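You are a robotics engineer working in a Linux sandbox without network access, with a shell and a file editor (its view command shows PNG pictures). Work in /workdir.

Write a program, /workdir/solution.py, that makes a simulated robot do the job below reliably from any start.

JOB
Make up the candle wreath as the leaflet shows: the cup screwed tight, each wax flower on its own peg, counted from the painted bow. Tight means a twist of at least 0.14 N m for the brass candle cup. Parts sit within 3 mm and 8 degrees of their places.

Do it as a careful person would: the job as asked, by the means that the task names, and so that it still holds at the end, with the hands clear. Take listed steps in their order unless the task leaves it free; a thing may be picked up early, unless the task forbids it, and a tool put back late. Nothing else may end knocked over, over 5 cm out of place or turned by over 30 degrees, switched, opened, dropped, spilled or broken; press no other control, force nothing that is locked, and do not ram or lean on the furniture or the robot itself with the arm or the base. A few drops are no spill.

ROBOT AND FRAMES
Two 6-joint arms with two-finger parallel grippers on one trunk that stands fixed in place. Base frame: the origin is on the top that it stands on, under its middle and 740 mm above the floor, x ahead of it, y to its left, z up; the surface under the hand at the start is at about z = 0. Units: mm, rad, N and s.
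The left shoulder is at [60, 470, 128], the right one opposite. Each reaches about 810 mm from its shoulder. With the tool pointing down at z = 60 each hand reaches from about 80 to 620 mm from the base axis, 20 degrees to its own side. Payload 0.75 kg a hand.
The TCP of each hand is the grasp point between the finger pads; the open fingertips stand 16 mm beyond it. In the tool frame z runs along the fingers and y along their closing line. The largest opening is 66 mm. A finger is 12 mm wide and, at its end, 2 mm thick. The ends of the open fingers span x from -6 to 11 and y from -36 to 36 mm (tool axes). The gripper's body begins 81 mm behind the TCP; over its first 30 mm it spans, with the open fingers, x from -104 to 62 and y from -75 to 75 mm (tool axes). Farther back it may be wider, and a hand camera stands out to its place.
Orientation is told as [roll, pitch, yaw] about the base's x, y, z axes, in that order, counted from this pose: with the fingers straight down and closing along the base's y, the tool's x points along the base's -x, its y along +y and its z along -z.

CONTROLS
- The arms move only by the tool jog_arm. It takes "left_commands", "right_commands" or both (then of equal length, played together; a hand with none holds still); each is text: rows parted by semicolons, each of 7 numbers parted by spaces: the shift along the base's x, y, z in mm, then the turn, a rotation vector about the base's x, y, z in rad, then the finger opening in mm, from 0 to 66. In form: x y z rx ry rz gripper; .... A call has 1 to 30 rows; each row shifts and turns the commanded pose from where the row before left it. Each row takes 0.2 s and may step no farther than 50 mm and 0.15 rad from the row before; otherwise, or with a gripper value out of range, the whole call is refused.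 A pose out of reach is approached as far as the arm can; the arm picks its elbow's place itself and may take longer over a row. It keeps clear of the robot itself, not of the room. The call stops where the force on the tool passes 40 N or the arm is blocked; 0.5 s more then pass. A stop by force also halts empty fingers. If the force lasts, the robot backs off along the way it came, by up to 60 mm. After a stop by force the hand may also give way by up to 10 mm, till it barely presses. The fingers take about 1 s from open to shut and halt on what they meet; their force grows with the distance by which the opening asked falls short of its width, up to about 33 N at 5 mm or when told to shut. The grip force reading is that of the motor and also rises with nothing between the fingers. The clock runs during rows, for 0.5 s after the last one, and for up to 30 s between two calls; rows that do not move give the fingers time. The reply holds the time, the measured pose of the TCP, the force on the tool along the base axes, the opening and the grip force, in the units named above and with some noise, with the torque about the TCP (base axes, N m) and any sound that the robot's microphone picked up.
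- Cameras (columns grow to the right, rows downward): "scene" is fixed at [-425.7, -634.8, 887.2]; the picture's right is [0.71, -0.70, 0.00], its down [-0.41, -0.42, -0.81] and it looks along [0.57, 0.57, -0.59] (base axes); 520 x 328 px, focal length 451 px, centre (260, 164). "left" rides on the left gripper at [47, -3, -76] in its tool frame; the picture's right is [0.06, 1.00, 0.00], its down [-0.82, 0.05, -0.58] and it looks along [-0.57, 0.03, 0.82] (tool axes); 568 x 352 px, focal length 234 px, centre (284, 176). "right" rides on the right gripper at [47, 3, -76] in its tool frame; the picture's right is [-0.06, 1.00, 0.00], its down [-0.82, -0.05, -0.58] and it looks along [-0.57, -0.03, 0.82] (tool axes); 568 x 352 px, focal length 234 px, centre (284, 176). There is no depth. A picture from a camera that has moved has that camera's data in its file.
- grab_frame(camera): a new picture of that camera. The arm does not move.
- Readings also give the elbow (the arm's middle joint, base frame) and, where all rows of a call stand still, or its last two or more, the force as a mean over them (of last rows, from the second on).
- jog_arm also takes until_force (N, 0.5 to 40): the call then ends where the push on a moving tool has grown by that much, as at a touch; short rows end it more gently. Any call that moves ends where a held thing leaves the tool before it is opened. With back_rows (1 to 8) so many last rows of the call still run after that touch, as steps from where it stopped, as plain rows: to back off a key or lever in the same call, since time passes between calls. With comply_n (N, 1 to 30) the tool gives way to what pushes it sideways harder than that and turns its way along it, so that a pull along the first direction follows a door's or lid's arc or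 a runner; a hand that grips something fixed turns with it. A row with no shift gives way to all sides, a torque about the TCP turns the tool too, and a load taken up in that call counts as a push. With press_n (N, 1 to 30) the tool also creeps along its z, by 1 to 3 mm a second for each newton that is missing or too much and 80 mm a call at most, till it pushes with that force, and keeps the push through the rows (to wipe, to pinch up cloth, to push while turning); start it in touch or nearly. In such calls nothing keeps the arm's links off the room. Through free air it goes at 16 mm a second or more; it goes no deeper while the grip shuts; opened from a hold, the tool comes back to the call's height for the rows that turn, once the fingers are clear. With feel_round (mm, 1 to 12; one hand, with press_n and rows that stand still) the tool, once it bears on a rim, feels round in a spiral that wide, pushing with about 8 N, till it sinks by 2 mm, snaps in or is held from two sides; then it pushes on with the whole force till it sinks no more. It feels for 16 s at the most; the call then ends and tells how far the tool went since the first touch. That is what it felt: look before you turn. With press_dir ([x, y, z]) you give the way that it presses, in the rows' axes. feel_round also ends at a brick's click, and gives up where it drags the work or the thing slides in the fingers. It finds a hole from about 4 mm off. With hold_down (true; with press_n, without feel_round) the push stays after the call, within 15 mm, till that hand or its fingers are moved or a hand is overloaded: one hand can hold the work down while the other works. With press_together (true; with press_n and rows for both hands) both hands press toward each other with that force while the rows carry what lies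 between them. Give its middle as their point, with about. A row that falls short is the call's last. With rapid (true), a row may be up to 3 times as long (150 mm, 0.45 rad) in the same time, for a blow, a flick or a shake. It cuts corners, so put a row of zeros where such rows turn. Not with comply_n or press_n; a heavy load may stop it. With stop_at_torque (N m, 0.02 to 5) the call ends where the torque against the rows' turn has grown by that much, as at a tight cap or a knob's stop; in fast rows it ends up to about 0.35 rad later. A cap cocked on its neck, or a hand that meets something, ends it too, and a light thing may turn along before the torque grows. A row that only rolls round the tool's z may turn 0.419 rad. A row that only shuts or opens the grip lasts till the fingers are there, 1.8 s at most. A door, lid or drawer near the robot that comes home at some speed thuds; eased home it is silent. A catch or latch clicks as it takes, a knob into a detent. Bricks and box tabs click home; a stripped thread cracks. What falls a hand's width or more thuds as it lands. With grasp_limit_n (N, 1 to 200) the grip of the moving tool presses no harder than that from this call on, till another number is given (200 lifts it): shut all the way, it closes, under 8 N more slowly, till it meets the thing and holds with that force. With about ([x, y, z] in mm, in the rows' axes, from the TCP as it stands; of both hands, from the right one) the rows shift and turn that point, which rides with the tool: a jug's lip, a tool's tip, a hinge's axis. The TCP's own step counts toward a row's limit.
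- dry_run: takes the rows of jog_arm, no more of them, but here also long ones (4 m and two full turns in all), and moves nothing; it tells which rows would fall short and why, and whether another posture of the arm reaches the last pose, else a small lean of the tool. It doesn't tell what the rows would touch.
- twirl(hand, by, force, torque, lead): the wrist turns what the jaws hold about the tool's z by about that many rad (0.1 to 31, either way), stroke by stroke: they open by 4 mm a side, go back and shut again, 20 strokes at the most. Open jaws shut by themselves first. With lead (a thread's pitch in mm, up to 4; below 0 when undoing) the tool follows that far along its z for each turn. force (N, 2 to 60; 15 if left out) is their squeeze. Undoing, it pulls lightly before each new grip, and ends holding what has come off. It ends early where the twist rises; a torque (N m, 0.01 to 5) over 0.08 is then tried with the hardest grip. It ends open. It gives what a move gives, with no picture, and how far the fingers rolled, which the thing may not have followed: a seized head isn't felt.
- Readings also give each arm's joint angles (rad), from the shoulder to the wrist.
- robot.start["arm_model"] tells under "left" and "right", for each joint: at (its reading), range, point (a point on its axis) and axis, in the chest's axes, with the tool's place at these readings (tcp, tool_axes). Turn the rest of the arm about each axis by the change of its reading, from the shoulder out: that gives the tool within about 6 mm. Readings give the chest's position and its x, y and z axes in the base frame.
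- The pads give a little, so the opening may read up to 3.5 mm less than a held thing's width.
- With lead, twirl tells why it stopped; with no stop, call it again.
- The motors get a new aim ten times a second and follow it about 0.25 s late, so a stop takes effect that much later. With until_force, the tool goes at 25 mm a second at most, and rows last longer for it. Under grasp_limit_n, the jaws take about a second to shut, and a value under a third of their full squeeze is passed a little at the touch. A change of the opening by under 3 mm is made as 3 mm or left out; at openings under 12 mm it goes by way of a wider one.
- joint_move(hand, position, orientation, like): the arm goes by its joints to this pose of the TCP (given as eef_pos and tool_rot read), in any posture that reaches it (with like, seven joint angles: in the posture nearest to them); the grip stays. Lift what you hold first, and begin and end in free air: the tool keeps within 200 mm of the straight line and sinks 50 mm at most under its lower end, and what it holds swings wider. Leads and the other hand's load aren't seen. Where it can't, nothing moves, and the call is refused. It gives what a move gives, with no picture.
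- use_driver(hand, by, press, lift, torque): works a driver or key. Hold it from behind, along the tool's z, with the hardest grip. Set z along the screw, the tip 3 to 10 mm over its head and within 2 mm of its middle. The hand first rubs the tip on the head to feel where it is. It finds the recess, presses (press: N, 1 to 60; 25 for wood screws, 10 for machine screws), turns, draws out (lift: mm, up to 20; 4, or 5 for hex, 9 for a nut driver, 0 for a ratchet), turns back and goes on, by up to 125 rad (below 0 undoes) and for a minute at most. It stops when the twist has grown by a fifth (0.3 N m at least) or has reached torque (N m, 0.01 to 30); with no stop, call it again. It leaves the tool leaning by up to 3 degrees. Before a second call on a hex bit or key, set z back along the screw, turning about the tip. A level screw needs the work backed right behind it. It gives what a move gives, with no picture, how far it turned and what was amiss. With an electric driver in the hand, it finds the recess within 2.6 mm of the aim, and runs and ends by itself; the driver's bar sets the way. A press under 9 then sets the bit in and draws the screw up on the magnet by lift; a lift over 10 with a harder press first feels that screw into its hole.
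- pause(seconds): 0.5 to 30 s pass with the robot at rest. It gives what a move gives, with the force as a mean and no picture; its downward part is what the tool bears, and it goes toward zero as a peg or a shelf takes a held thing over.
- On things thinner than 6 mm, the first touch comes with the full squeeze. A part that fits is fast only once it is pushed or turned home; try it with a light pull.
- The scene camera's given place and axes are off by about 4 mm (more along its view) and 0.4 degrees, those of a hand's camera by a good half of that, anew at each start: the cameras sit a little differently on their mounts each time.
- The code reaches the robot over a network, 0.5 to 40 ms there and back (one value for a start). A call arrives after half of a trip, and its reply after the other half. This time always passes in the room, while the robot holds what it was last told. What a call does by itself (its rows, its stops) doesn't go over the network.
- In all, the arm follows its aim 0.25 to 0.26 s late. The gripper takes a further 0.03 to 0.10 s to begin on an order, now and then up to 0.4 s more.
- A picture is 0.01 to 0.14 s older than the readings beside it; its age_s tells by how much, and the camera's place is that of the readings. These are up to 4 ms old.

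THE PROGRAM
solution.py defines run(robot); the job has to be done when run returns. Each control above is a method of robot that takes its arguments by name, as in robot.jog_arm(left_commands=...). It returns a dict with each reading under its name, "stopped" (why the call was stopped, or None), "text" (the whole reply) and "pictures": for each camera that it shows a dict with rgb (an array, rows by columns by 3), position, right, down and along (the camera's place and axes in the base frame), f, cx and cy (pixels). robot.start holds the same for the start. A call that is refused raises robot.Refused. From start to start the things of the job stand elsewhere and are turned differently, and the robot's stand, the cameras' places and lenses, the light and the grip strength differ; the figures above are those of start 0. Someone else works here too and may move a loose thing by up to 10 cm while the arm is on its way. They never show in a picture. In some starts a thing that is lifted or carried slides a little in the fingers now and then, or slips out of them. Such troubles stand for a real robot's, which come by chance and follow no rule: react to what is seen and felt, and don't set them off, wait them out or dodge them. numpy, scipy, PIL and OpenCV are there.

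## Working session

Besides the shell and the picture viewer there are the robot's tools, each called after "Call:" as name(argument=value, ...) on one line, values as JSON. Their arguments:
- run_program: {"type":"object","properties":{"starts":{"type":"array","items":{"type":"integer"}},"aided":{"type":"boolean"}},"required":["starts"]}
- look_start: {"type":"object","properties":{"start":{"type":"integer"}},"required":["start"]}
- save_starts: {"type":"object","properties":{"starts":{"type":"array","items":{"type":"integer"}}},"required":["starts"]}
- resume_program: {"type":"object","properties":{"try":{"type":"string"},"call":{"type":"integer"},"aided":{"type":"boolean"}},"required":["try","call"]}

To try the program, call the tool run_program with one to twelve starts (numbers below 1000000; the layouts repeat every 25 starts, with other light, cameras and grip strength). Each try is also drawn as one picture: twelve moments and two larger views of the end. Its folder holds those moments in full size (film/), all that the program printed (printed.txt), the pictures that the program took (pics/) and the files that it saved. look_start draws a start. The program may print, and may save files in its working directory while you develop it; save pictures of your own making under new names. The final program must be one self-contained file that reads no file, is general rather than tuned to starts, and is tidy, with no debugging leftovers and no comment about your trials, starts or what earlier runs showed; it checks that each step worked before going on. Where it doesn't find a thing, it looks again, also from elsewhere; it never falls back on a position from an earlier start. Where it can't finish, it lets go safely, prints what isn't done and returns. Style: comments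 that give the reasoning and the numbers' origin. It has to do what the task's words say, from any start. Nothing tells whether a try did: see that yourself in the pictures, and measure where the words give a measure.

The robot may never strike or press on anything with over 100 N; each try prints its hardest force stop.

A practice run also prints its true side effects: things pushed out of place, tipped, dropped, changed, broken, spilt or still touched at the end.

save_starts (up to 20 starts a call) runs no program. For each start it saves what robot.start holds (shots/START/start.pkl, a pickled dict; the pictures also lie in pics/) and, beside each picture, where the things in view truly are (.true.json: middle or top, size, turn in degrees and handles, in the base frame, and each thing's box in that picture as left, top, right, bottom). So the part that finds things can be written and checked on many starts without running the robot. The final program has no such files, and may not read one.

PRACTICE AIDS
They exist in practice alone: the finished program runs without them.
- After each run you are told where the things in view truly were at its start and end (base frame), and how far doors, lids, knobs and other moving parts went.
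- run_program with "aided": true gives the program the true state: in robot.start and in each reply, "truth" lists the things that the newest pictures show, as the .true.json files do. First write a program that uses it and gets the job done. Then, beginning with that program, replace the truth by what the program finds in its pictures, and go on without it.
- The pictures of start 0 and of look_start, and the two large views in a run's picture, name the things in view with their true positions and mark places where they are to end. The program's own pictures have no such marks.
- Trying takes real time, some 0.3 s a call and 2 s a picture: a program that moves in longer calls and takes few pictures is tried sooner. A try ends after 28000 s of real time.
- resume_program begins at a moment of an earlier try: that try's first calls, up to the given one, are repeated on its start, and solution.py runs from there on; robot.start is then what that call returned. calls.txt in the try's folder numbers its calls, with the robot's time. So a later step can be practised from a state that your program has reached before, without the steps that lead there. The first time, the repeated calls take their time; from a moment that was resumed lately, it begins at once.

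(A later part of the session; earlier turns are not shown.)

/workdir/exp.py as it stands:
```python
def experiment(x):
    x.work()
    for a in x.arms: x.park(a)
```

```bash
cd /workdir && wc -l src/*.py exp_base.py exp.py && cat src/a_geom.py src/b_things.py src/c_view.py
```

```text
  122 src/a_geom.py
  128 src/b_things.py
  101 src/c_view.py
  252 src/d_find.py
  257 src/e_arm.py
   58 src/f_plan.py
  187 src/g_job.py
  301 src/h_work.py
   79 exp_base.py
    3 exp.py
 1488 total
import itertools
from functools import cached_property

import cv2
import numpy as np
from scipy.spatial.transform import Rotation

HANDS = ("left", "right")
UP = np.array([0.0, 0.0, 1.0])
TOOL_DOWN = np.diag([-1.0, 1.0, -1.0])  # the tool's axes at roll = pitch = yaw = 0


# ------------------------------------------------------------------ geometry

def turn(vector):
    return Rotation.from_rotvec(vector).as_matrix()


def turn_vector(matrix):
    return Rotation.from_matrix(matrix).as_rotvec()


def about(axis, angle):
    """Rotation about the x (0), y (1) or z (2) axis."""
    c, s = np.cos(angle), np.sin(angle)
    i, j = (axis + 1) % 3, (axis + 2) % 3
    m = np.eye(3)
    m[i, i], m[j, j], m[i, j], m[j, i] = c, c, -s, s
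    return m


def frame(rotation, position):
    m = np.eye(4)
    m[:3, :3], m[:3, 3] = rotation, position
    return m


def shifted(pose, shift):
    return frame(pose[:3, :3], pose[:3, 3] + shift)


def inverse(pose):
    return frame(pose[:3, :3].T, -pose[:3, :3].T @ pose[:3, 3])


def carry(pose, points):
    return np.asarray(points, float) @ pose[:3, :3].T + pose[:3, 3]


def gap(pose, goal):
    """Shift and rotation vector, in the outer frame's axes, from pose to goal."""
    return np.r_[goal[:3, 3] - pose[:3, 3], turn_vector(goal[:3, :3] @ pose[:3, :3].T)]


def nudged(pose, step):
    return frame(turn(step[3:]) @ pose[:3, :3], pose[:3, 3] + step[:3])


def tool_pose(position, yaw, lean=0.0):
    """Fingers down, closing line level. The camera looks toward the heading `yaw`;
    a positive lean tips the fingers that way too, so the wrist stays behind."""
    return frame(about(2, yaw) @ about(1, -lean) @ TOOL_DOWN, position)


def yaw_and_lean(pose):
    yaw = np.arctan2(-pose[0, 1], pose[1, 1])
    along = about(2, -yaw) @ pose[:3, 2]
    return yaw, np.arctan2(along[0], -along[2])


def wrap(angle):
    return (angle + np.pi) % (2 * np.pi) - np.pi


def circle(radius, z=0.0, count=24):
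    a = np.linspace(0, 2 * np.pi, count, endpoint=False)
    return np.c_[radius * np.cos(a), radius * np.sin(a), np.full(count, z)]


def flat(vector):
    return float(np.hypot(vector[0], vector[1]))


class Linkage:
    """One arm in closed form: waist, shoulder, elbow and a roll-pitch-roll wrist."""

    def __init__(self, start, hand):
        model = start["arm_model"][hand]
        points = np.array(model["point"]) + start["chest position"]
        tcp = np.array(model["tcp"]) + start["chest position"]
        self.shoulder = points[1]
        self.upper = np.linalg.norm(points[3] - points[1])
        self.fore = np.linalg.norm(points[5] - points[3])
        self.hand = np.linalg.norm(tcp - points[5])
        # Entry 2 of the model is a joint that this arm lacks. The pitch joints' zeros
        # differ from those used here; the roll joints' ranges are symmetric.
        used = [0, 1, 3, 4, 5, 6]
        here = self.joints(frame(np.array(model["tool_axes"]).T, tcp))
        zero = (here - np.array(model["at"])[used]) * [0, 1, 1, 0, 1, 0]
        self.low, self.high = np.array(model["range"])[used].T + zero

    def stretch(self, pose):
        """Distance from the shoulder to the wrist."""
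        return np.linalg.norm(pose[:3, 3] - self.hand * pose[:3, 2] - self.shoulder)

    def joints(self, pose):
        x, y, z = pose[:3, 3] - self.hand * pose[:3, 2] - self.shoulder
        waist, out = np.arctan2(y, x), np.hypot(x, y)
        far = min(np.hypot(out, z), self.upper + self.fore - 1e-3)
        at_shoulder = np.arccos(np.clip((far**2 + self.upper**2 - self.fore**2) / (2 * far * self.upper), -1, 1))
        at_elbow = np.arccos(np.clip((self.upper**2 + self.fore**2 - far**2) / (2 * self.upper * self.fore), -1, 1))
        shoulder, elbow = np.arctan2(out, z) - at_shoulder, np.pi / 2 - at_elbow
        forearm = about(2, waist) @ about(1, shoulder + elbow)
        m = forearm.T @ np.c_[pose[:3, 2], pose[:3, 1], -pose[:3, 0]]
        return np.array([waist, shoulder, elbow, np.arctan2(m[1, 0], -m[2, 0]),
                         np.arccos(np.clip(m[0, 0], -1, 1)), np.arctan2(m[0, 1], m[0, 2])])

    def pose(self, q):
        forearm = about(2, q[0]) @ about(1, q[1] + q[2])
        wrist = self.shoulder + about(2, q[0]) @ about(1, q[1]) @ UP * self.upper + forearm[:, 0] * self.fore
        m = forearm @ about(0, q[3]) @ about(1, q[4]) @ about(0, q[5])
        return frame(np.c_[-m[:, 2], m[:, 1], m[:, 0]], wrist + m[:, 0] * self.hand)


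# ------------------------------------------------------------------ the kit

class Kind:
    """A kind of part, as a body of revolution. `profile` lists (radius, height) from the foot up,
    `grip` is the TCP's height over the foot, and `colour` is (red, yellow) as View counts them.
    Turned parts have `rims`: the circles (radius, height) that show as edges from above."""

    def __init__(self, name, profile, grip, colour, rims=()):
        self.name, self.rims, self.grip, self.colour = name, rims, grip, np.array(colour)
        self.radius, self.height = np.max(profile, axis=0)
        self.outline = np.concatenate([circle(radius, z) for radius, z in profile])
        self.opening, self.release = min(66.0, 2 * self.radius + 20), min(66.0, 2 * self.radius + 11)
        self.face = self.height * (1.0 if rims else 0.6)  # the height of what shows from above


ROSE = Kind("rose", [(16.3, 0), (19.4, 25), (17.6, 30), (7, 39.5)], 20.0, (0.76, -0.42))
PEONY = Kind("peony", [(16.1, 0), (19.2, 14), (18, 20), (5.5, 31.5)], 20.0, (0.02, -0.79))
SUCCULENT = Kind("succulent", [(15.4, 0), (17.5, 12), (17, 15), (4.5, 29.5)], 20.0, (-0.56, 0.13))
DAISY = Kind("daisy", [(16.7, 0), (19.5, 13), (18.9, 16), (6, 20.5)], 20.0, (0.26, 0.24))
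BLOSSOM = Kind("blossom", [(13.7, 0), (17.6, 10), (17.4, 20), (6, 23.5)], 20.0, (-0.59, -0.61))
CUP = Kind("cup", [(10, 0), (23, 10), (23, 26)], 24.0, (0.10, 0.42), [(22.7, 25), (19.5, 23), (19.3, 13)])
RING = Kind("drip ring", [(29, 0), (29, 12)], 19.5, (-0.18, -0.32), [(28.8, 11), (19.6, 10.5), (19.4, 0)])
CANDLE = Kind("candle", [(19, 0), (19, 68)], 50.0, (-0.14, -0.17), [(19, 66), (17.3, 68.5)])
STUD = Kind("stud", [(3, 0), (3, 9)], 0.0, (0, 0), [(2.8, 8)])
RING_BORE, WICK = 19.5, 10.0
FLOWERS = (ROSE, PEONY, SUCCULENT, DAISY, BLOSSOM)
KINDS = FLOWERS + (CUP, RING, CANDLE)

# The board's frame has its origin on its top at the stud, and x toward the bow.
BOARD_TOP, BOARD_RADIUS, PEG_HEIGHT = 20.0, 104.0, 9.0
PEG_ANGLES = np.radians(38.0 + 35.5 * np.arange(9))
PEGS = np.c_[77.1 * np.cos(PEG_ANGLES), 77.1 * np.sin(PEG_ANGLES), np.zeros(9)]


def level_pose(x, y, yaw, z=0.0):
    return frame(about(2, yaw), [x, y, z])


def place_of(pose):
    return np.r_[pose[:2, 3], np.arctan2(pose[1, 0], pose[0, 0])]


class Seat:
    """Where a part's foot belongs in the board's frame. It meets its peg or bore `entry` mm higher."""

    def __init__(self, name, kind, place, entry):
        self.name, self.kind, self.place, self.entry = name, kind, np.array(place, float), entry


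# The leaflet's flowers, counter-clockwise from the bow as seen from above.
PEG_SEATS = [Seat(f"{kind.name} on peg {k + 1}", kind, PEGS[k], PEG_HEIGHT) for k, kind in enumerate(
    (ROSE, SUCCULENT, PEONY, DAISY, SUCCULENT, ROSE, BLOSSOM, SUCCULENT, PEONY))]
CUP_SEAT = Seat("cup on the stud", CUP, (0, 0, 4.0), 5.0)  # on the thread's start, 3.5 turns from home
RING_SEAT = Seat("drip ring on the cup", RING, (0, 0, 26.5), 0.0)
CANDLE_SEAT = Seat("candle in the cup", CANDLE, (0, 0, 15.0), 23.5)
SEATS = [CUP_SEAT, *PEG_SEATS, RING_SEAT, CANDLE_SEAT]

# The leaflet's frame has its origin in the middle of its front edge, and x toward its back.
LEAFLET_HALF, LEAFLET_DEPTH, LEAFLET_TOP, LEAFLET_SLANT = 210.0, 193.0, 265.0, np.radians(30.0)


class Part:
    """A loose part. Its credit grows with each picture that shows it, and falls with each that should."""

    def __init__(self, kind, foot, credit=1.0):
        self.kind, self.foot, self.credit = kind, np.array(foot, float), credit


class Room:
    """What is known to stand on the table, and how near the arm comes to it."""

    # The robot's own pedestals as upright cylinders (x, y, radius, top), and its camera pole.
    PEDESTALS = [(0, 0, 45, 60), (60, 470, 110, 45), (60, 470, 75, 200), (60, -470, 110, 45), (60, -470, 75, 200)]
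    POLE = np.array([-175.0, 0.0, 575.0])

    def __init__(self):
        self.board = self.leaflet = None
        self.loose, self.fitted = [], []

    def foot(self, seat):
        return carry(self.board, seat.place)

    def wanted(self, kind):
        return sum(seat.kind is kind and seat not in self.fitted for seat in SEATS)

    def missing(self, kind):
        return self.wanted(kind) > sum(part.kind is kind for part in self.loose)

    def on_table(self, foot):
        """On the part of the table that is kept clear for work, and not on the robot."""
        return -430 < foot[1] < 750 and self.clearance(foot[None] - UP * 60, np.array(self.PEDESTALS)) > 0

    def posts(self, without=None):
        """Everything round, as upright cylinders."""
        parts = [part for part in self.loose if part is not without]
        posts = list(self.PEDESTALS)
        if self.board is not None:
            parts += [Part(seat.kind, self.foot(seat)) for seat in self.fitted if seat is not without]
            posts.append((*self.board[:2, 3], BOARD_RADIUS, BOARD_TOP - 8))
            posts += [(*self.foot(seat)[:2], 4, BOARD_TOP + PEG_HEIGHT)
                      for seat in PEG_SEATS if seat is not without]
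        return np.array(posts + [(*part.foot[:2], part.kind.radius, part.foot[2] + part.kind.height) for part in parts])

    @property
    def cruise(self):
        """The height at which fingertips and load pass over the candle, the tallest part, wherever it stands."""
        return CANDLE.height + WICK + 14 + (self.foot(CANDLE_SEAT)[2] if CANDLE_SEAT in self.fitted else 0)

    @property
    def wall(self):
        """A wall may stand on the left, beyond the parts and the left pedestal."""
        return max([575.0] + [part.foot[1] + 150 for part in self.loose])

    def clearance(self, points, posts):
        """The least distance from these points to anything."""
        aside = np.hypot(points[:, :1] - posts[:, 0], points[:, 1:2] - posts[:, 1]) - posts[:, 2]
        least = np.maximum(aside, points[:, 2:] - posts[:, 3]).min(initial=np.inf)
        along = np.clip(points @ self.POLE / (self.POLE @ self.POLE), 0, 1)
        pole = np.linalg.norm(points - np.outer(along, self.POLE), axis=1).min() - 35
        least = min(least, pole, self.wall - points[:, 1].max())
        if self.leaflet is not None:
            x, y, z = carry(inverse(self.leaflet), points).T
            face = z * np.sin(LEAFLET_SLANT) - x * np.cos(LEAFLET_SLANT)
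            outside = np.max([face, x - LEAFLET_DEPTH, np.abs(y) - LEAFLET_HALF, z - LEAFLET_TOP], axis=0)
            least = min(least, outside.min() - 5)
        return least


# ------------------------------------------------------------------ pictures

def camera_pose(picture):
    axes = Rotation.from_matrix(np.c_[picture["right"], picture["down"], picture["along"]]).as_matrix()
    return frame(axes, picture["position"])


def blur(image, sigma):
    return cv2.GaussianBlur(np.asarray(image, np.float32), (0, 0), sigma)


class View:
    """A picture, where it was taken from, and its colours.

    Colours are log ratios less those of the table's wood in the same picture:
    red = ln(R/G), yellow = ln(G/B), light = ln(brightness). That cancels exposure
    and colour cast, and shadows change only `light`."""

    def __init__(self, picture, pose):
        self.pose = pose
        self.focal = picture["f"]
        self.middle = np.array([picture["cx"], picture["cy"]]) - 0.5  # pixel centres at whole numbers
        rgb = blur(picture["rgb"], 0.6) + 8  # 8 keeps the grain of dark pixels in bounds
        red, yellow = np.log(rgb[..., 0] / rgb[..., 1]), np.log(rgb[..., 1] / rgb[..., 2])
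        light = np.log(rgb.mean(2))
        wood = (red > 0.05) & (red < 0.45) & (yellow > 0.25) & (yellow < 0.65) & (light > 4.3)
        if wood.sum() < 500:
            wood[:] = True
        self.red, self.yellow, self.light = (c - np.median(c[wood]) for c in (red, yellow, light))
        self.free = np.ones(light.shape, np.uint8)  # 0 where the hand or its load is in the way

    def project(self, points):
        local = (np.asarray(points, float) - self.pose[:3, 3]) @ self.pose[:3, :3]
        return self.middle + self.focal * local[..., :2] / np.maximum(local[..., 2:], 1.0)

    def on_plane(self, pixels, z):
        """Where the rays through these pixels meet the level plane at height z."""
        pixels = np.asarray(pixels, float)
        rays = np.concatenate([(pixels - self.middle) / self.focal, np.ones_like(pixels[..., :1])], -1)
        rays = rays @ self.pose[:3, :3].T
        return self.pose[:3, 3] + rays * (z - self.pose[2, 3]) / np.minimum(rays[..., 2:], -1e-3)

    def scale(self, points):
        """Pixels for each mm at these points."""
        return self.focal / np.maximum((points - self.pose[:3, 3]) @ self.pose[:3, 2], 1.0)

    def sample(self, image, points):
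        """The image at a table of points in space; 0 outside the picture."""
        at = np.clip(self.project(points), -9, 9999).astype(np.float32)
        return cv2.remap(np.asarray(image, np.float32), at[..., 0], at[..., 1], cv2.INTER_LINEAR)

    def shape(self, points, margin=0):
        """Mask of the convex outline of the points, widened by `margin` pixels."""
        mask = np.zeros_like(self.free)
        at = np.clip(self.project(points), -20000, 20000).astype(np.float32)
        cv2.fillConvexPoly(mask, np.round(cv2.convexHull(at) * 16).astype(np.int32), 1, shift=4)
        return cv2.dilate(mask, np.ones((2 * margin + 1,) * 2, np.uint8)) > 0

    def hide_fingers(self, tool, opening, margin=2):
        for side in (-1, 1):
            self.free[self.shape(carry(tool, finger_points(opening, side)), margin)] = 0

    def slant(self, point):
        """How far from straight down the camera sees this point, in rad."""
        return np.arctan2(flat(point - self.pose[:3, 3]), self.pose[2, 3] - point[2])

    def coloured(self, kind):
        """The pixels nearer to this kind's colour than to wood, to grey or to any other kind's."""
        if kind in (RING, CANDLE):  # both are pale, and differ from wood much as grey things do
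            return (0.6 * self.red + 0.8 * self.yellow < 0.45 * kind.colour @ [0.6, 0.8]) & (self.light > -0.45) & (
                np.hypot(self.red + 0.15, self.yellow + 0.25) < 0.25)
        return self.nearest == KINDS.index(kind)

    @cached_property
    def nearest(self):
        colours = [kind.colour for kind in FLOWERS + (CUP,)] + [(0, 0), (-0.2, -0.4)]
        return np.argmin([(self.red - red) ** 2 + (self.yellow - yellow) ** 2 for red, yellow in colours], axis=0)

    @cached_property
    def edges(self):
        """How much more brightness and colour change along each of four directions (k * 45 degrees)
        than across it. It is levelled off, so that faint edges count too."""
        slopes = [[cv2.Sobel(blur(c, 0.6), cv2.CV_32F, dx, 1 - dx) for dx in (1, 0)] for c in (self.light, self.red, self.yellow)]
        along = [np.log1p(np.sqrt(sum((x * np.cos(a) + y * np.sin(a)) ** 2 for x, y in slopes)) / 0.3)
                 for a in np.arange(4) * np.pi / 4]
        return [np.float32(along[k] - along[k - 2] / 2) for k in range(4)]

    def wood(self):
        return np.hypot(self.red, self.yellow) < 0.17

    def green(self):
        return -self.red + 0.4 * self.yellow > 0.25

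    def white(self):
        return (self.yellow < -0.14) & (self.yellow > -0.55) & (self.red > -0.36) & (self.red < 0.05) & (self.light > -0.4)

    def dark(self):
        """The robot's near-black plastic and the painted bow."""
        return (self.light < -0.5) & (self.red > -0.4) & (self.red < 0.1) & (self.yellow > -0.7) & (self.yellow < -0.1)
```

```bash
cd /workdir && cat src/d_find.py
```

```text
# ------------------------------------------------------------------ finding things

def best_fit(view, model, guess, span, step):
    """Searches (x, y, yaw) within `span` of `guess` for the place where a model fits best.
    The model lists (points, evidence); evidence is an image that is positive where such a
    point may lie. The search starts at `step` (mm, rad) and refines. Returns place and score."""
    step, span = np.array([step[0], step[0], step[1]]), np.array(span, float)
    best = (np.array(guess, float), -np.inf)
    for _ in range(4):
        x, y, yaws = (c + s * np.arange(-round(h / s), round(h / s) + 1) for c, h, s in zip(best[0], span, step))
        shifts = np.array([(a, b, 0) for a in x for b in y])
        for yaw in yaws:
            for some in np.array_split(shifts, len(shifts) // 2000 + 1):
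                score = sum(view.sample(evidence, some[:, None] + points @ about(2, yaw).T).mean(1)
                            for points, evidence in model)
                if score.max() > best[1]:
                    best = (np.r_[some[score.argmax(), :2], yaw], float(score.max()))
        span, step = step * (span > 0), step / 2
    return best


def leaflet_point(across, up):
    """A point of the leaflet's face, `up` mm along its slant."""
    return up * np.sin(LEAFLET_SLANT), across, up * np.cos(LEAFLET_SLANT)


def find_leaflet(view, guess, span):
    """Its white lower margin and ends, with bare table before and beside them."""
    margin = [leaflet_point(y, up) for y in np.linspace(-205, 205, 24) for up in (4, 12)]
    ends = [leaflet_point(y, up) for y in (-205, 205) for up in np.linspace(10, 150, 8)]
    before = [(x, y, 0) for y in np.linspace(-230, 230, 24) for x in (-4, -14)]
    beside = [(x, y, 0) for y in (-226, -216, 216, 226) for x in (-4, 2, 8)]
    paper = (2.0 * view.white() - 1) * view.free * ~view.dark()
    table = (2.0 * view.wood() - 1) * view.free * ~view.dark()
    model = [(np.array(margin), 0.4 * paper), (np.array(ends), 0.1 * paper),
             (np.array(before), 0.3 * table), (np.array(beside), 0.2 * table)]
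    place, score = best_fit(view, model, guess, span, (8.0, 0.05))
    return level_pose(*place), score


def find_board(view, room, guess, span):
    """The garland's ring on plain wood, with the dark bow, the bare pegs and the parts fitted so far.
    Returns (x, y, yaw), how well it agrees (1 at best), and how much of it is in view."""
    free = np.float32(view.free * ~leaflet_shape(view, room))
    wood, green, white = view.wood(), view.green(), view.white()
    ring = np.concatenate([circle(r, 0, 30) @ about(2, r) for r in (71, 77.5, 84)])
    bow = np.array([(r * np.cos(a), r * np.sin(a), 0) for r in (76, 82, 88) for a in (-0.16, -0.08, 0, 0.08, 0.16)])
    bare = np.concatenate([circle(r, 0, 20) for r in (50, 102)])
    marks = [(bow, 0.3, view.dark())]
    for seat in PEG_SEATS + [CUP_SEAT]:
        if seat in room.fitted:
            ring = ring[np.linalg.norm(ring - seat.place, axis=1) > 24]
            marks.append((circle(seat.kind.radius - 3, seat.kind.face, 12) + seat.place, 0.15, view.coloured(seat.kind)))
        elif seat is not CUP_SEAT:
            marks.append((circle(2.5, PEG_MIDDLE, 6) + seat.place, 0.05, white))
    if len(ring):
        marks.append((ring, len(ring) / 90, 1.4 * green - 0.4 * wood))
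    model = [(points + UP * BOARD_TOP, np.float32(weight * evidence * free)) for points, weight, evidence in marks]
    place, score = best_fit(view, model + [(bare + UP * BOARD_TOP, -free * green)], guess, span, (8.0, 0.1))
    seen = [view.sample(free, carry(level_pose(*place, BOARD_TOP), points)[None]).mean() for points, _, _ in marks]
    weights = [weight for _, weight, _ in marks]
    return place, score / max(np.dot(weights, seen), 0.2), np.average(seen, weights=weights)


def leaflet_shape(view, room):
    if room.leaflet is None:
        return np.zeros(view.free.shape, bool)
    corners = [leaflet_point(y, up) for y in (-LEAFLET_HALF, LEAFLET_HALF) for up in (0, LEAFLET_TOP / np.cos(LEAFLET_SLANT))]
    corners += [(LEAFLET_DEPTH, y, 0) for y in (-LEAFLET_HALF, LEAFLET_HALF)]
    return view.shape(carry(room.leaflet, corners), 2)


def match_part(view, kind, foot, span=6.0):
    """Slides a part's outline over the mask of its colour. Returns its foot there,
    how well it agrees (1 at best), and how much of it is in view."""
    inside = body = view.shape(kind.outline + foot)
    around = view.shape(kind.outline * [1.35, 1.35, 1] + foot, 1) & ~body
    if kind in (RING, CANDLE):  # only their tops are reliably pale
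        inside = view.shape(circle(kind.radius, kind.height) + foot)
    if kind is RING:
        hole = view.shape(circle(RING_BORE, kind.height) + foot)
        inside, around = inside & ~hole, around | hole & view.shape(circle(RING_BORE) + foot)
    if inside.sum() < 12 or around.sum() < 12:
        return foot, 0.0, 0.0
    evidence = (2 * np.float32(view.coloured(kind)) - 1) * view.free
    model = [(view.on_plane(np.argwhere(mask)[::mask.sum() // 700 + 1, ::-1], foot[2] + kind.face) - foot * [1, 1, 0], image)
             for mask, image in ((inside, evidence), (around, -evidence))]
    place, _ = best_fit(view, model, (*foot[:2], 0), (span, span, 0), (span / 2, 1))
    agreed, seen = np.array([[view.sample(i, (points + place)[None]).mean() for i in (image, view.free)] for points, image in model]).T
    whole = np.all(np.abs(view.project(kind.outline + foot) - view.middle) < view.middle + 2, axis=1).mean()
    return np.r_[place[:2], foot[2]], np.mean(agreed / np.maximum(seen, 0.1)), seen[0] * whole


def find_parts(view, kind, z=0.0):
    """The feet of the parts of this kind that clearly stand at height z in this view."""
    _, _, stats, middles = cv2.connectedComponentsWithStats(np.uint8(view.coloured(kind)) * view.free)
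    feet = []
    for area, middle in zip(stats[1:, cv2.CC_STAT_AREA], view.on_plane(middles[1:], z + kind.face)):
        if plain_sight(view, middle) and 0.2 < area / (np.pi * (kind.radius * view.scale(middle)) ** 2) < 4:
            foot = match_part(view, kind, np.r_[middle[:2], z], 16.0)[0]
            foot, agreement, share = match_part(view, kind, foot)
            # Wall, floor and marble are pale too, but don't have wood all round.
            if share > 0.6 and agreement > (0.8 if kind in (RING, CANDLE) else 0.6):
                feet.append(foot)
    return feet


def plain_sight(view, point):
    """Near and steep enough for a part to show its shape: 20 pixels across, within 50 degrees."""
    return view.scale(point) > 0.5 and view.slant(point) < 0.87


def find_pegs(view, points, gate):
    """Which of the pegs at these points show as white blobs within `gate` mm. Returns numbers and pixels."""
    count, labels, stats, middles = cv2.connectedComponentsWithStats(np.uint8(view.white()), connectivity=4)
    cut = np.r_[0, labels[view.free == 0], labels[[0, -1]].ravel(), labels[:, [0, -1]].ravel()]
    whole = np.setdiff1d(np.arange(count), cut)
    numbers, pixels = [], []
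    for k, (at, scale) in enumerate(zip(view.project(points), view.scale(points))):
        size = stats[whole, cv2.CC_STAT_AREA] / scale**2  # a peg shows 50 to 110 mm^2
        miss = np.where((size > 35) & (size < 170), np.linalg.norm(middles[whole] - at, axis=1) / scale, np.inf)
        if miss.min(initial=np.inf) < gate:
            numbers.append(k)
            pixels.append(middles[whole[miss.argmin()]])
    return np.array(numbers, int), np.array(pixels).reshape(-1, 2)


PEG_MIDDLE = 4.3  # the height of the middle of a chamfered peg's outline
PEG_MIDDLES = PEGS + UP * PEG_MIDDLE


def find_seat(view, board, seat):
    """The seat's place, measured on what takes the part: peg, stud, cup or ring. None if that doesn't show."""
    place = carry(board, seat.place)
    if seat in PEG_SEATS:
        _, pixels = find_pegs(view, place[None] + UP * PEG_MIDDLE, 12)
        return view.on_plane(pixels[0], place[2] + PEG_MIDDLE) - UP * PEG_MIDDLE if len(pixels) else None
    kind, height = {CUP_SEAT: (STUD, 0), RING_SEAT: (CUP, 0), CANDLE_SEAT: (RING, RING_SEAT.place[2])}[seat]
    foot, strength = fit_rims(view, kind, board[:3, 3] + UP * height, 9.0)
    return np.r_[foot[:2], place[2]] if strength > 0.5 else None


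def rim_points(view, kind, foot):
    """The points of a part's rims that the camera can see, from the part's foot."""
    eye, points = view.pose[:3, 3] - foot, []
    bore = min(radius for radius, _ in kind.rims)
    for radius, z in kind.rims:
        rim = circle(radius, z, 72)
        mouth = rim + (eye - rim) * (kind.height - 3 - z) / (eye[2] - z)  # where its rays leave a bore
        points.append(rim[(z > kind.height - 4) | (np.hypot(mouth[:, 0], mouth[:, 1]) < bore)])
    points = np.concatenate(points)
    return points[view.sample(cv2.erode(view.free, np.ones((5, 5)), borderValue=0), (points + foot)[None])[0] > 0.99]


def fit_rims(view, kind, foot, span):
    """Slides a part's rims over the picture's edges. Returns its foot there and their mean strength."""
    for reach in (span, 0.5):
        points = rim_points(view, kind, foot)
        if len(points) < 40:
            return foot, 0.0
        x, y = (view.project(foot + points + np.cross(UP, points) / 100) - view.project(foot + points)).T
        normals = np.round(np.arctan2(x, -y) / (np.pi / 4)) % 4
        model = [(points[normals == k] + UP * foot[2], view.edges[k] * view.free * np.mean(normals == k))
                 for k in range(4) if np.any(normals == k)]
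        place, strength = best_fit(view, model, (*foot[:2], 0), (reach, reach, 0), (0.5, 1))
        foot = np.r_[place[:2], foot[2]]
    return foot, strength


def measure_part(view, kind, foot):
    """The foot of a part that is known to a few mm, from a close view, and how well it agrees."""
    if kind.rims:
        return fit_rims(view, kind, foot, 7.0)
    return match_part(view, kind, match_part(view, kind, foot, 8.0)[0], 2.0)[:2]


def measure_in_depth(view, kind, foot):
    """The same for a turned part between the fingers, where the size of its rims tells its height too."""
    ray = foot + UP * kind.face - view.pose[:3, 3]
    for depths, span in ((np.arange(-8, 9, 2), 5.0), (np.arange(-1.5, 1.6, 0.5), 1.0)):
        foot, strength = max((fit_rims(view, kind, foot + ray * depth / ray[2], span) for depth in depths), key=lambda fit: fit[1])
    return foot, strength


def find_slide(before, after, points):
    """How many pixels the load (its outline as points in `after`) has shifted between two
    pictures of the camera that rides with it, and how alike it still looks (1 at best)."""
    inside = after.shape(points) & (before.free > 0)
    inside = cv2.erode(np.uint8(inside), np.ones((7, 7)))
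    x, y, width, height = cv2.boundingRect(inside)
    detail = [view.light - blur(view.light, 4) for view in (before, after)]
    likeness = cv2.matchTemplate(np.pad(detail[1], 20)[y:y + height + 40, x:x + width + 40], detail[0][y:y + height, x:x + width],
                                 cv2.TM_CCOEFF_NORMED, mask=inside[y:y + height, x:x + width])
    _, best, _, at = cv2.minMaxLoc(likeness)
    return np.array(at) - 20, best


class Calibration:
    """Kalman filter for what makes the readings untrue (six joint zeros and the camera's seat,
    for each arm) together with the board's place, against which they are measured."""

    # Spreads before the first look: the zeros add up to the stated 2 to 6 degrees at the hand.
    ARM = np.r_[np.radians([1.2, 0.6, 0.6, 2.5, 1.7, 2.5]), [2.0, 2.0, 2.7], np.radians([0.25] * 3)]
    BOARD = np.array([40.0, 40.0, 0.3])
    JITTER = np.array([0.25] * 3 + [0.002] * 3)  # what the model leaves unexplained in one picture's pose
    NOISE = 0.3  # pixels

    def __init__(self):
        self.state = np.zeros(27)
        self.spread = np.diag(np.r_[self.ARM, self.ARM, self.BOARD] ** 2)

    def forget_board(self, place):
        self.state[24:] = place
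        self.spread[24:], self.spread[:, 24:] = 0, 0
        self.spread[24:, 24:] = np.diag(self.BOARD**2)

    def linearised(self, arm, view, numbers, x):
        """Where these pegs would show under the state and jitter x, and how that changes with x."""
        def predict(x):
            view.pose = nudged(arm.camera(view.joints, x), x[27:])
            return view.project(carry(level_pose(*x[24:27], BOARD_TOP), PEG_MIDDLES[numbers])).ravel()

        here = predict(x)
        slope = np.array([(predict(x + step) - here) / 1e-4 for step in np.eye(33) * 1e-4]).T
        view.pose = arm.camera(view.joints, self.state)
        noise = (slope[:, 27:] * self.JITTER**2) @ slope[:, 27:].T + self.NOISE**2 * np.eye(len(here))
        return here, slope[:, :27], noise

    def information(self, arm, view, numbers):
        """What a picture of these pegs would add to the inverse of the spread."""
        _, slope, noise = self.linearised(arm, view, numbers, np.r_[self.state, np.zeros(6)])
        return slope.T @ np.linalg.solve(noise, slope)

    def learn(self, arm, view, numbers, pixels):
        """Takes in the pegs of one picture, unless too few of them agree with what is known."""
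        while len(numbers) >= 5:
            state = self.state
            for _ in range(4):
                here, slope, noise = self.linearised(arm, view, numbers, np.r_[state, np.zeros(6)])
                news = pixels.ravel() - here + slope @ (state - self.state)
                weight = np.linalg.inv(slope @ self.spread @ slope.T + noise)
                gain = self.spread @ slope.T @ weight
                state = self.state + gain @ news
            odd = (np.abs(weight @ news) / np.sqrt(np.diag(weight))).reshape(-1, 2).max(1)  # in spreads
            if odd.max() < 3.5 and news @ weight @ news < 80:  # chance gives about 2 for each peg
                self.state, self.spread = state, self.spread - gain @ slope @ self.spread
                view.pose = arm.camera(view.joints, self.state)
                return True
            numbers, pixels = (np.delete(a, odd.argmax(), axis=0) for a in (numbers, pixels))
        return False
```

```bash
cd /workdir && cat src/e_arm.py src/f_plan.py
```

```text
# ------------------------------------------------------------------ the arms

def finger_points(opening, side):
    """One finger in the tool's frame: a pyramid that widens from its tip."""
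    return np.array([(2 + across * (5 + 0.32 * up), side * (opening / 2 + outer * (3 + 0.42 * up)), 16 - up)
                     for up in (0, 5, 10, 15, 20, 26, 32, 40, 50, 62, 75) for across in (-1, 0, 1) for outer in (0, 1)])


# The gripper's body with its camera, and the wrist behind it.
BODY = np.array([(x, side * y, z) for z in (-81, -130) for side in (-1, 1)
                 for x, y in ((-104, 0), (-104, 35), (-75, 55), (-45, 75), (0, 75), (45, 75), (62, 25), (62, 0))]
                + list(circle(45, -220, 8)))


def hand_points(opening):
    return np.r_[finger_points(opening, 1), finger_points(opening, -1), BODY]


OPEN_HAND = hand_points(66.0)


class Setback(Exception):
    """A step didn't work. The job then makes the hand safe, looks again and tries anew."""


class Load:
    """A part in the fingers, and the seat that it is meant for. It is measured while it still stands:
    that gives its foot in the tool's frame, and the tool's lean at which it is upright."""

    def __init__(self, seat, planned, view, foot):
        self.seat, self.kind, self.planned, self.view = seat, seat.kind, planned, view
        self.lean = yaw_and_lean(view.tool)[1]
        axes = tool_pose([0, 0, 0], 0, self.lean)[:3, :3].T  # on lifting, it lines up with the pads
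        self.foot = carry(inverse(view.tool), foot + UP * self.kind.face) - axes[:, 2] * self.kind.face
        self.outline = carry(frame(axes, self.foot), self.kind.outline)
        self.trusted = True

    def tool_pose(self, foot, yaw):
        pose = tool_pose(foot, yaw, self.lean)
        return shifted(pose, -pose[:3, :3] @ self.foot)


class Arm:
    """Moves one arm to true poses, allowing for its joints' zeros and friction."""

    # How far each joint trails its command while it turns, in rad (half the dead band at a reversal).
    TRAIL = np.array([0.003, 0.009, 0.006, 0.0012, 0.0028, 0.0025])
    REACH = 592.0  # from shoulder to wrist; the straight arm has 606

    def __init__(self, robot, hand, calibration):
        self.robot, self.hand, self.calibration = robot, hand, calibration
        self.side = 1 if hand == "left" else -1
        self.slots = slice(0, 12) if hand == "left" else slice(12, 24)
        self.link = Linkage(robot.start, hand)
        self.trail = np.zeros(6)
        self.opening = 66.0
        self.load = None
        self.parked = False
        self.take(robot.start)
        self.aim = self.reading[:3, :3]  # the commanded orientation
        picture = robot.start["pictures"][hand]
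        self.mount = inverse(self.reading) @ camera_pose(picture)
        self.blank = View(picture, self.mount)  # to foresee what a pose will show past the open fingers
        self.blank.hide_fingers(np.eye(4), 66, margin=8)

    def take(self, reply):
        self.reply = reply
        rotation = Rotation.from_euler("xyz", reply[self.hand + "_tool_rot"]).as_matrix() @ TOOL_DOWN
        self.reading = frame(rotation, reply[self.hand + "_eef_pos"])
        self.joints = self.link.joints(self.reading)
        self.width = reply[self.hand + "_width"]

    @property
    def zeros(self):
        return self.calibration.state[self.slots][:6]

    @property
    def pose(self):
        return self.link.pose(self.joints + self.zeros)

    @property
    def shape(self):
        hand = hand_points(max(self.width, self.opening))
        return np.r_[hand, self.load.outline] if self.load else hand

    def holds(self, kind):
        """The pads give up to 3.5 mm, and a flower's petals make it a little uneven."""
        return self.opening == 0 and abs(self.width + 1.5 - 2 * kind.radius) < 5

    def lens(self, state):
        """The camera's pose in the tool's frame under a state of the calibration."""
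        return nudged(self.mount, state[self.slots][6:])

    def camera(self, joints, state):
        return self.link.pose(joints + state[self.slots][:6]) @ self.lens(state)

    def view(self, picture):
        """A picture from this hand's camera as it stands, with the fingers and the load masked."""
        view = View(picture, self.camera(self.joints, self.calibration.state))
        view.joints, view.tool = self.joints, self.pose
        view.hide_fingers(view.tool, self.width)
        if self.load:
            view.free[view.shape(carry(view.tool, self.load.outline), 7)] = 0
        return view

    def lookout(self, pose, target, rise, row):
        """The pose `rise` mm higher, shifted so that the target shows in this row of the picture's middle."""
        camera = shifted(pose, UP * rise) @ self.lens(self.calibration.state)
        ray = camera[:3, :3] @ [0, (row - self.blank.middle[1]) / self.blank.focal, 1]
        return shifted(pose, UP * rise + target - camera[:3, 3] - ray * (target[2] - camera[2, 3]) / ray[2])

    # Paths are straight in (heading, radius, height, yaw less heading, lean) about the shoulder.
    # They then swing round the pedestal and keep the wrist's roll within its range.

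    def heading(self, point):
        return np.arctan2(point[1] - self.link.shoulder[1], point[0] - self.link.shoulder[0])

    def polar(self, pose):
        yaw, lean = yaw_and_lean(pose)
        heading = self.heading(pose[:3, 3])
        return np.array([heading, flat(pose[:3, 3] - self.link.shoulder), pose[2, 3], wrap(yaw - heading), lean])

    def within_reach(self, pose, reach=REACH):
        out = about(2, self.heading(pose[:3, 3]))[:, 0]
        for _ in range(4):
            pose = shifted(pose, -out * max(0.0, self.link.stretch(pose) - reach))
        return pose

    def pose_at(self, polar):
        heading, radius, z, yaw, lean = polar
        place = self.link.shoulder * [1, 1, 0] + about(2, heading)[:, 0] * radius + UP * z
        for share in (1, 0.8, 0.6, 0.4, 0.2, 0):  # less lean where the wrist's pitch would end
            pose = self.within_reach(tool_pose(place, heading + yaw, lean * share))
            if self.link.joints(pose)[4] - self.zeros[4] < self.link.high[4] - 0.05:
                break
        return pose

    def path(self, corners, step=38.0):
        poses = []
        for start, end in zip(corners, corners[1:]):
            heading, radius, z, yaw, lean = end - start
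            length = np.linalg.norm([heading * max(start[1], end[1]), radius, z])
            count = int(np.ceil(max(length / step, np.hypot(abs(yaw) + abs(heading), lean) / 0.13) - 0.01))
            poses += [self.pose_at(start + (end - start) * (k + 1) / count) for k in range(count)]
        return poses

    def strain(self, pose):
        """0 for an easy posture; 1 at the edge of what the arm does well."""
        q = self.link.joints(pose)
        return max(0.0, (self.link.stretch(pose) - 555) / 32, (0.6 - q[4]) / 0.3, (q[4] - 1.9) / 0.22,
                   (abs(q[5]) - 2.5) / 0.35, (q[2] - 1.0) / 0.25, (-0.6 - q[1]) / 0.4)

    def points(self, pose, shape):
        """The hand's shape at this pose, with the elbow's corner, which stands out behind the upper arm."""
        q = self.link.joints(pose)
        elbow = self.link.shoulder + about(2, q[0]) @ about(1, q[1] - 0.2) @ UP * 300
        return np.r_[carry(pose, shape), [elbow + [0, 50, 0]]]

    def anchor(self):
        """Rows only ever add to a command that isn't told. A joint move sets it to a known pose."""
        self.aim, self.trail = self.reading[:3, :3], np.zeros(6)
        self.take(self.robot.joint_move(
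            hand=self.hand, position=self.reading[:3, 3].tolist(), like=list(self.reply[self.hand + "_joint angles"]),
            orientation=Rotation.from_matrix(self.aim @ TOOL_DOWN).as_euler("xyz").tolist()))

    def jog(self, rows, **options):
        """Plays rows of shifts and turns. A stop is a setback."""
        counts = [int(max(np.linalg.norm(row[:3]) / 49.5, np.linalg.norm(row[3:]) / 0.148)) + 1 for row in rows]
        rows = [row / count for row, count in zip(rows, counts) for _ in range(count)]
        for first in range(0, len(rows), 30):
            text = "; ".join(" ".join(f"{v:.5f}" for v in (*row, self.opening)) for row in rows[first:first + 30])
            self.take(self.robot.jog_arm(**{self.hand + "_commands": text}, **options))
            for row in rows[first:first + 30]:
                self.aim = turn(row[3:]) @ self.aim
            if self.reply["stopped"]:
                self.trail, self.aim = np.zeros(6), self.reading[:3, :3]  # a stop puts the command where the arm is
                raise Setback(self.reply["stopped"])

    def drive(self, path):
        """Goes through joint readings. Rows add to the command, which leads each joint by its trail,
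        and is tipped against the arm's sag; that tilt turns with the waist, not with the tool."""
        joints, trail, aim, rows = self.joints, self.trail, self.aim, []
        command = self.link.pose(joints + trail)
        sag = about(2, -joints[0]) @ aim @ command[:3, :3].T @ about(2, joints[0])
        for goal in path:
            turning = np.abs(goal - joints) > 0.0005
            trail = np.where(turning, np.sign(goal - joints) * self.TRAIL, trail)
            joints = np.where(turning, goal, joints)
            before, command = frame(aim, command[:3, 3]), self.link.pose(joints + trail)
            aim = about(2, joints[0]) @ sag @ about(2, -joints[0]) @ command[:3, :3]
            rows.append(gap(before, frame(aim, command[:3, 3])))
        self.jog(rows)
        self.trail = np.clip(joints + trail - self.joints, -self.TRAIL, self.TRAIL)

    def follow(self, poses):
        """Goes through true poses and comes to rest."""
        self.drive([self.link.joints(pose) - self.zeros for pose in poses + poses[-1:]] or [self.joints])

    def move(self, goal):
        self.follow(self.path([self.polar(self.pose), self.polar(goal)], step=20.0))

    def move_over(self, goal, height):
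        """Comes to rest that high over the goal, and turned like it to within 1.5 degrees if it can."""
        for _ in range(3):
            self.move(shifted(goal, UP * height))
            if np.linalg.norm(gap(self.pose, goal)[3:]) < 0.026:
                break

    def miss(self, goal, point=(0, 0, 0)):
        return carry(goal, point) - carry(self.pose, point)

    def sidestep(self, shift, point):
        """A row that shifts a point of the tool sideways. The heavy joints stick and jump, so a small
        shift is left to the wrist's light ones."""
        if flat(shift) > 4:
            return np.r_[shift[:2], np.zeros(4)]
        q = self.joints + self.zeros
        used = np.eye(6)[[3 if abs(np.sin(q[4])) > 0.5 else 0, 4]]
        lever = np.array([self.miss(self.link.pose(q + joint * 1e-4), point)[:2] / 1e-4 for joint in used])
        return gap(self.link.pose(self.joints), self.link.pose(self.joints + np.linalg.solve(lever.T, shift[:2]) @ used))

    def press(self, force, rows, step=np.zeros(6), **options):
        """Creeps down until it pushes with that force, and makes a step meanwhile. Returns how far it sank."""
        height, joints = self.pose[2, 3], self.joints
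        self.jog([step] + [np.zeros(6)] * (rows - 1), press_n=force, press_dir=[0, 0, -1], **options)
        self.trail = np.where(np.abs(self.joints - joints) > 0.002, np.sign(self.joints - joints) * self.TRAIL, self.trail)
        return height - self.pose[2, 3]

    def lower(self, goal, point, until):
        """Steers a point of the tool down to `until` mm over its goal, or till it bears. Returns its height.
        Joints that keep turning one way trail evenly, so corrections on the way down hold to half a mm."""
        idle = 0
        while idle < 8 and (miss := self.miss(goal, point))[2] < -until:
            rows = int(np.clip((-miss[2] - until) / 2.5, 1, 4))  # about 2 mm for each
            idle = idle + rows if self.press(3, rows, self.sidestep(0.8 * miss, point)) < 0.4 else 0
        return -self.miss(goal, point)[2]

    def bear(self, force):
        """Presses down until it sinks no more."""
        for _ in range(6):
            if self.press(force, 6) < 0.6:
                break

    def roll(self, angle):
        """A row that turns the last joint alone, clockwise as the tool sees it."""
        return np.r_[0, 0, 0, self.aim[:, 2] * angle]

    @property
    def twist(self):
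        """The last joint's torque, its own friction included."""
        return -float(self.reading[:3, 2] @ self.reply[self.hand + "_wrist_torque"])

    def grip(self, opening):
        self.opening = opening
        self.jog([np.zeros(6)])


# ------------------------------------------------------------------ planning

LEANS = (0.0, 0.15, -0.15, 0.3, -0.3, 0.45, -0.45)
LOOK_RISE = 58.0  # from this far above a place the fingertips and load clear a rose even if the arm sags
STROKE = 2.6  # the wrist rolls from this far back to this far forward
HOPELESS = 20.0  # a cost from which on a plan isn't tried


def route(room, arm, goal):
    """Poses that take the hand's shape to the goal: up, across and down, drawn in or raised if need be."""
    start, end = arm.polar(arm.pose), arm.polar(goal)
    posts, shape = room.posts(), arm.shape
    floor = max(room.cruise - (shape @ pose[2, :3]).min() for pose in (arm.pose, goal))
    best = None
    for rise, inner, outer in ((0, 0, 900), (0, 300, 900), (0, 0, 480), (50, 300, 420), (100, 330, 360), (160, 360, 360)):
        corners = [start]
        for corner, order in ((start, 1), (end, -1)):
            raised = np.r_[corner[:2], max(corner[2], floor), corner[3:]]
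            drawn = np.r_[corner[0], np.clip(corner[1], inner, outer), raised[2] + rise, corner[3:]]
            corners += [raised, drawn][::order]
        between = arm.path(corners[1:])
        room_left = min([min(room.clearance(arm.points(pose, shape), posts), (1.3 - arm.strain(pose)) * 100)
                         for pose in between], default=np.inf)
        if best is None or room_left > best[0] + 3:
            best = room_left, corners + [end]
        if room_left > 10:
            break
    return arm.path(best[1])


def stance(room, arm, foot, kind, lean, thing):
    """The yaw at which this arm best takes up or sets down a part at `foot`, which is that of
    `thing`, a loose part or a seat. Returns its cost and the yaw."""
    shape, posts = hand_points(kind.opening if isinstance(thing, Part) else kind.release), room.posts(thing)
    posts = posts[np.hypot(*(posts[:, :2] - foot[:2]).T) - posts[:, 2] < 260]
    yaws = sorted(np.linspace(-2.7, 2.7, 55), key=abs)
    if thing is CUP_SEAT:  # upright, and wound back for the first stroke
        yaws = [STROKE] if lean == 0 else []
    best = (np.inf, 0.0)
    for yaw in yaws:
        pose = tool_pose(foot + UP * kind.grip, arm.heading(foot) + yaw, lean)
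        strain = max(arm.strain(pose), arm.strain(arm.lookout(pose, foot, LOOK_RISE, 45)) - 0.2)
        cost = 0.2 * abs(yaw) + 8 * lean**2 + 3 * strain**2
        if strain < 1 and cost < best[0]:
            room_left = room.clearance(arm.points(pose, shape), posts)
            best = min(best, (cost + max(0.0, 8 - room_left) ** 2 / 4, arm.heading(foot) + yaw))
    return best


def free_spot(room, kind, users):
    """The bare place on the table that suits these (arm, lean) best."""
    posts = room.posts()
    spots = [np.array([x, y, 0.0]) for x in range(100, 520, 25) for y in range(-350, 375, 25)]
    spots = [spot for spot in spots if room.clearance(spot[None] - UP * 60, posts) > kind.radius + 35]
    spots.sort(key=lambda spot: sum((flat(spot - arm.link.shoulder) - 400) ** 2 for arm, _ in users))
    return min(spots[:24:2], key=lambda spot: sum(stance(room, arm, spot, kind, lean, Part(kind, spot))[0] for arm, lean in users))
```

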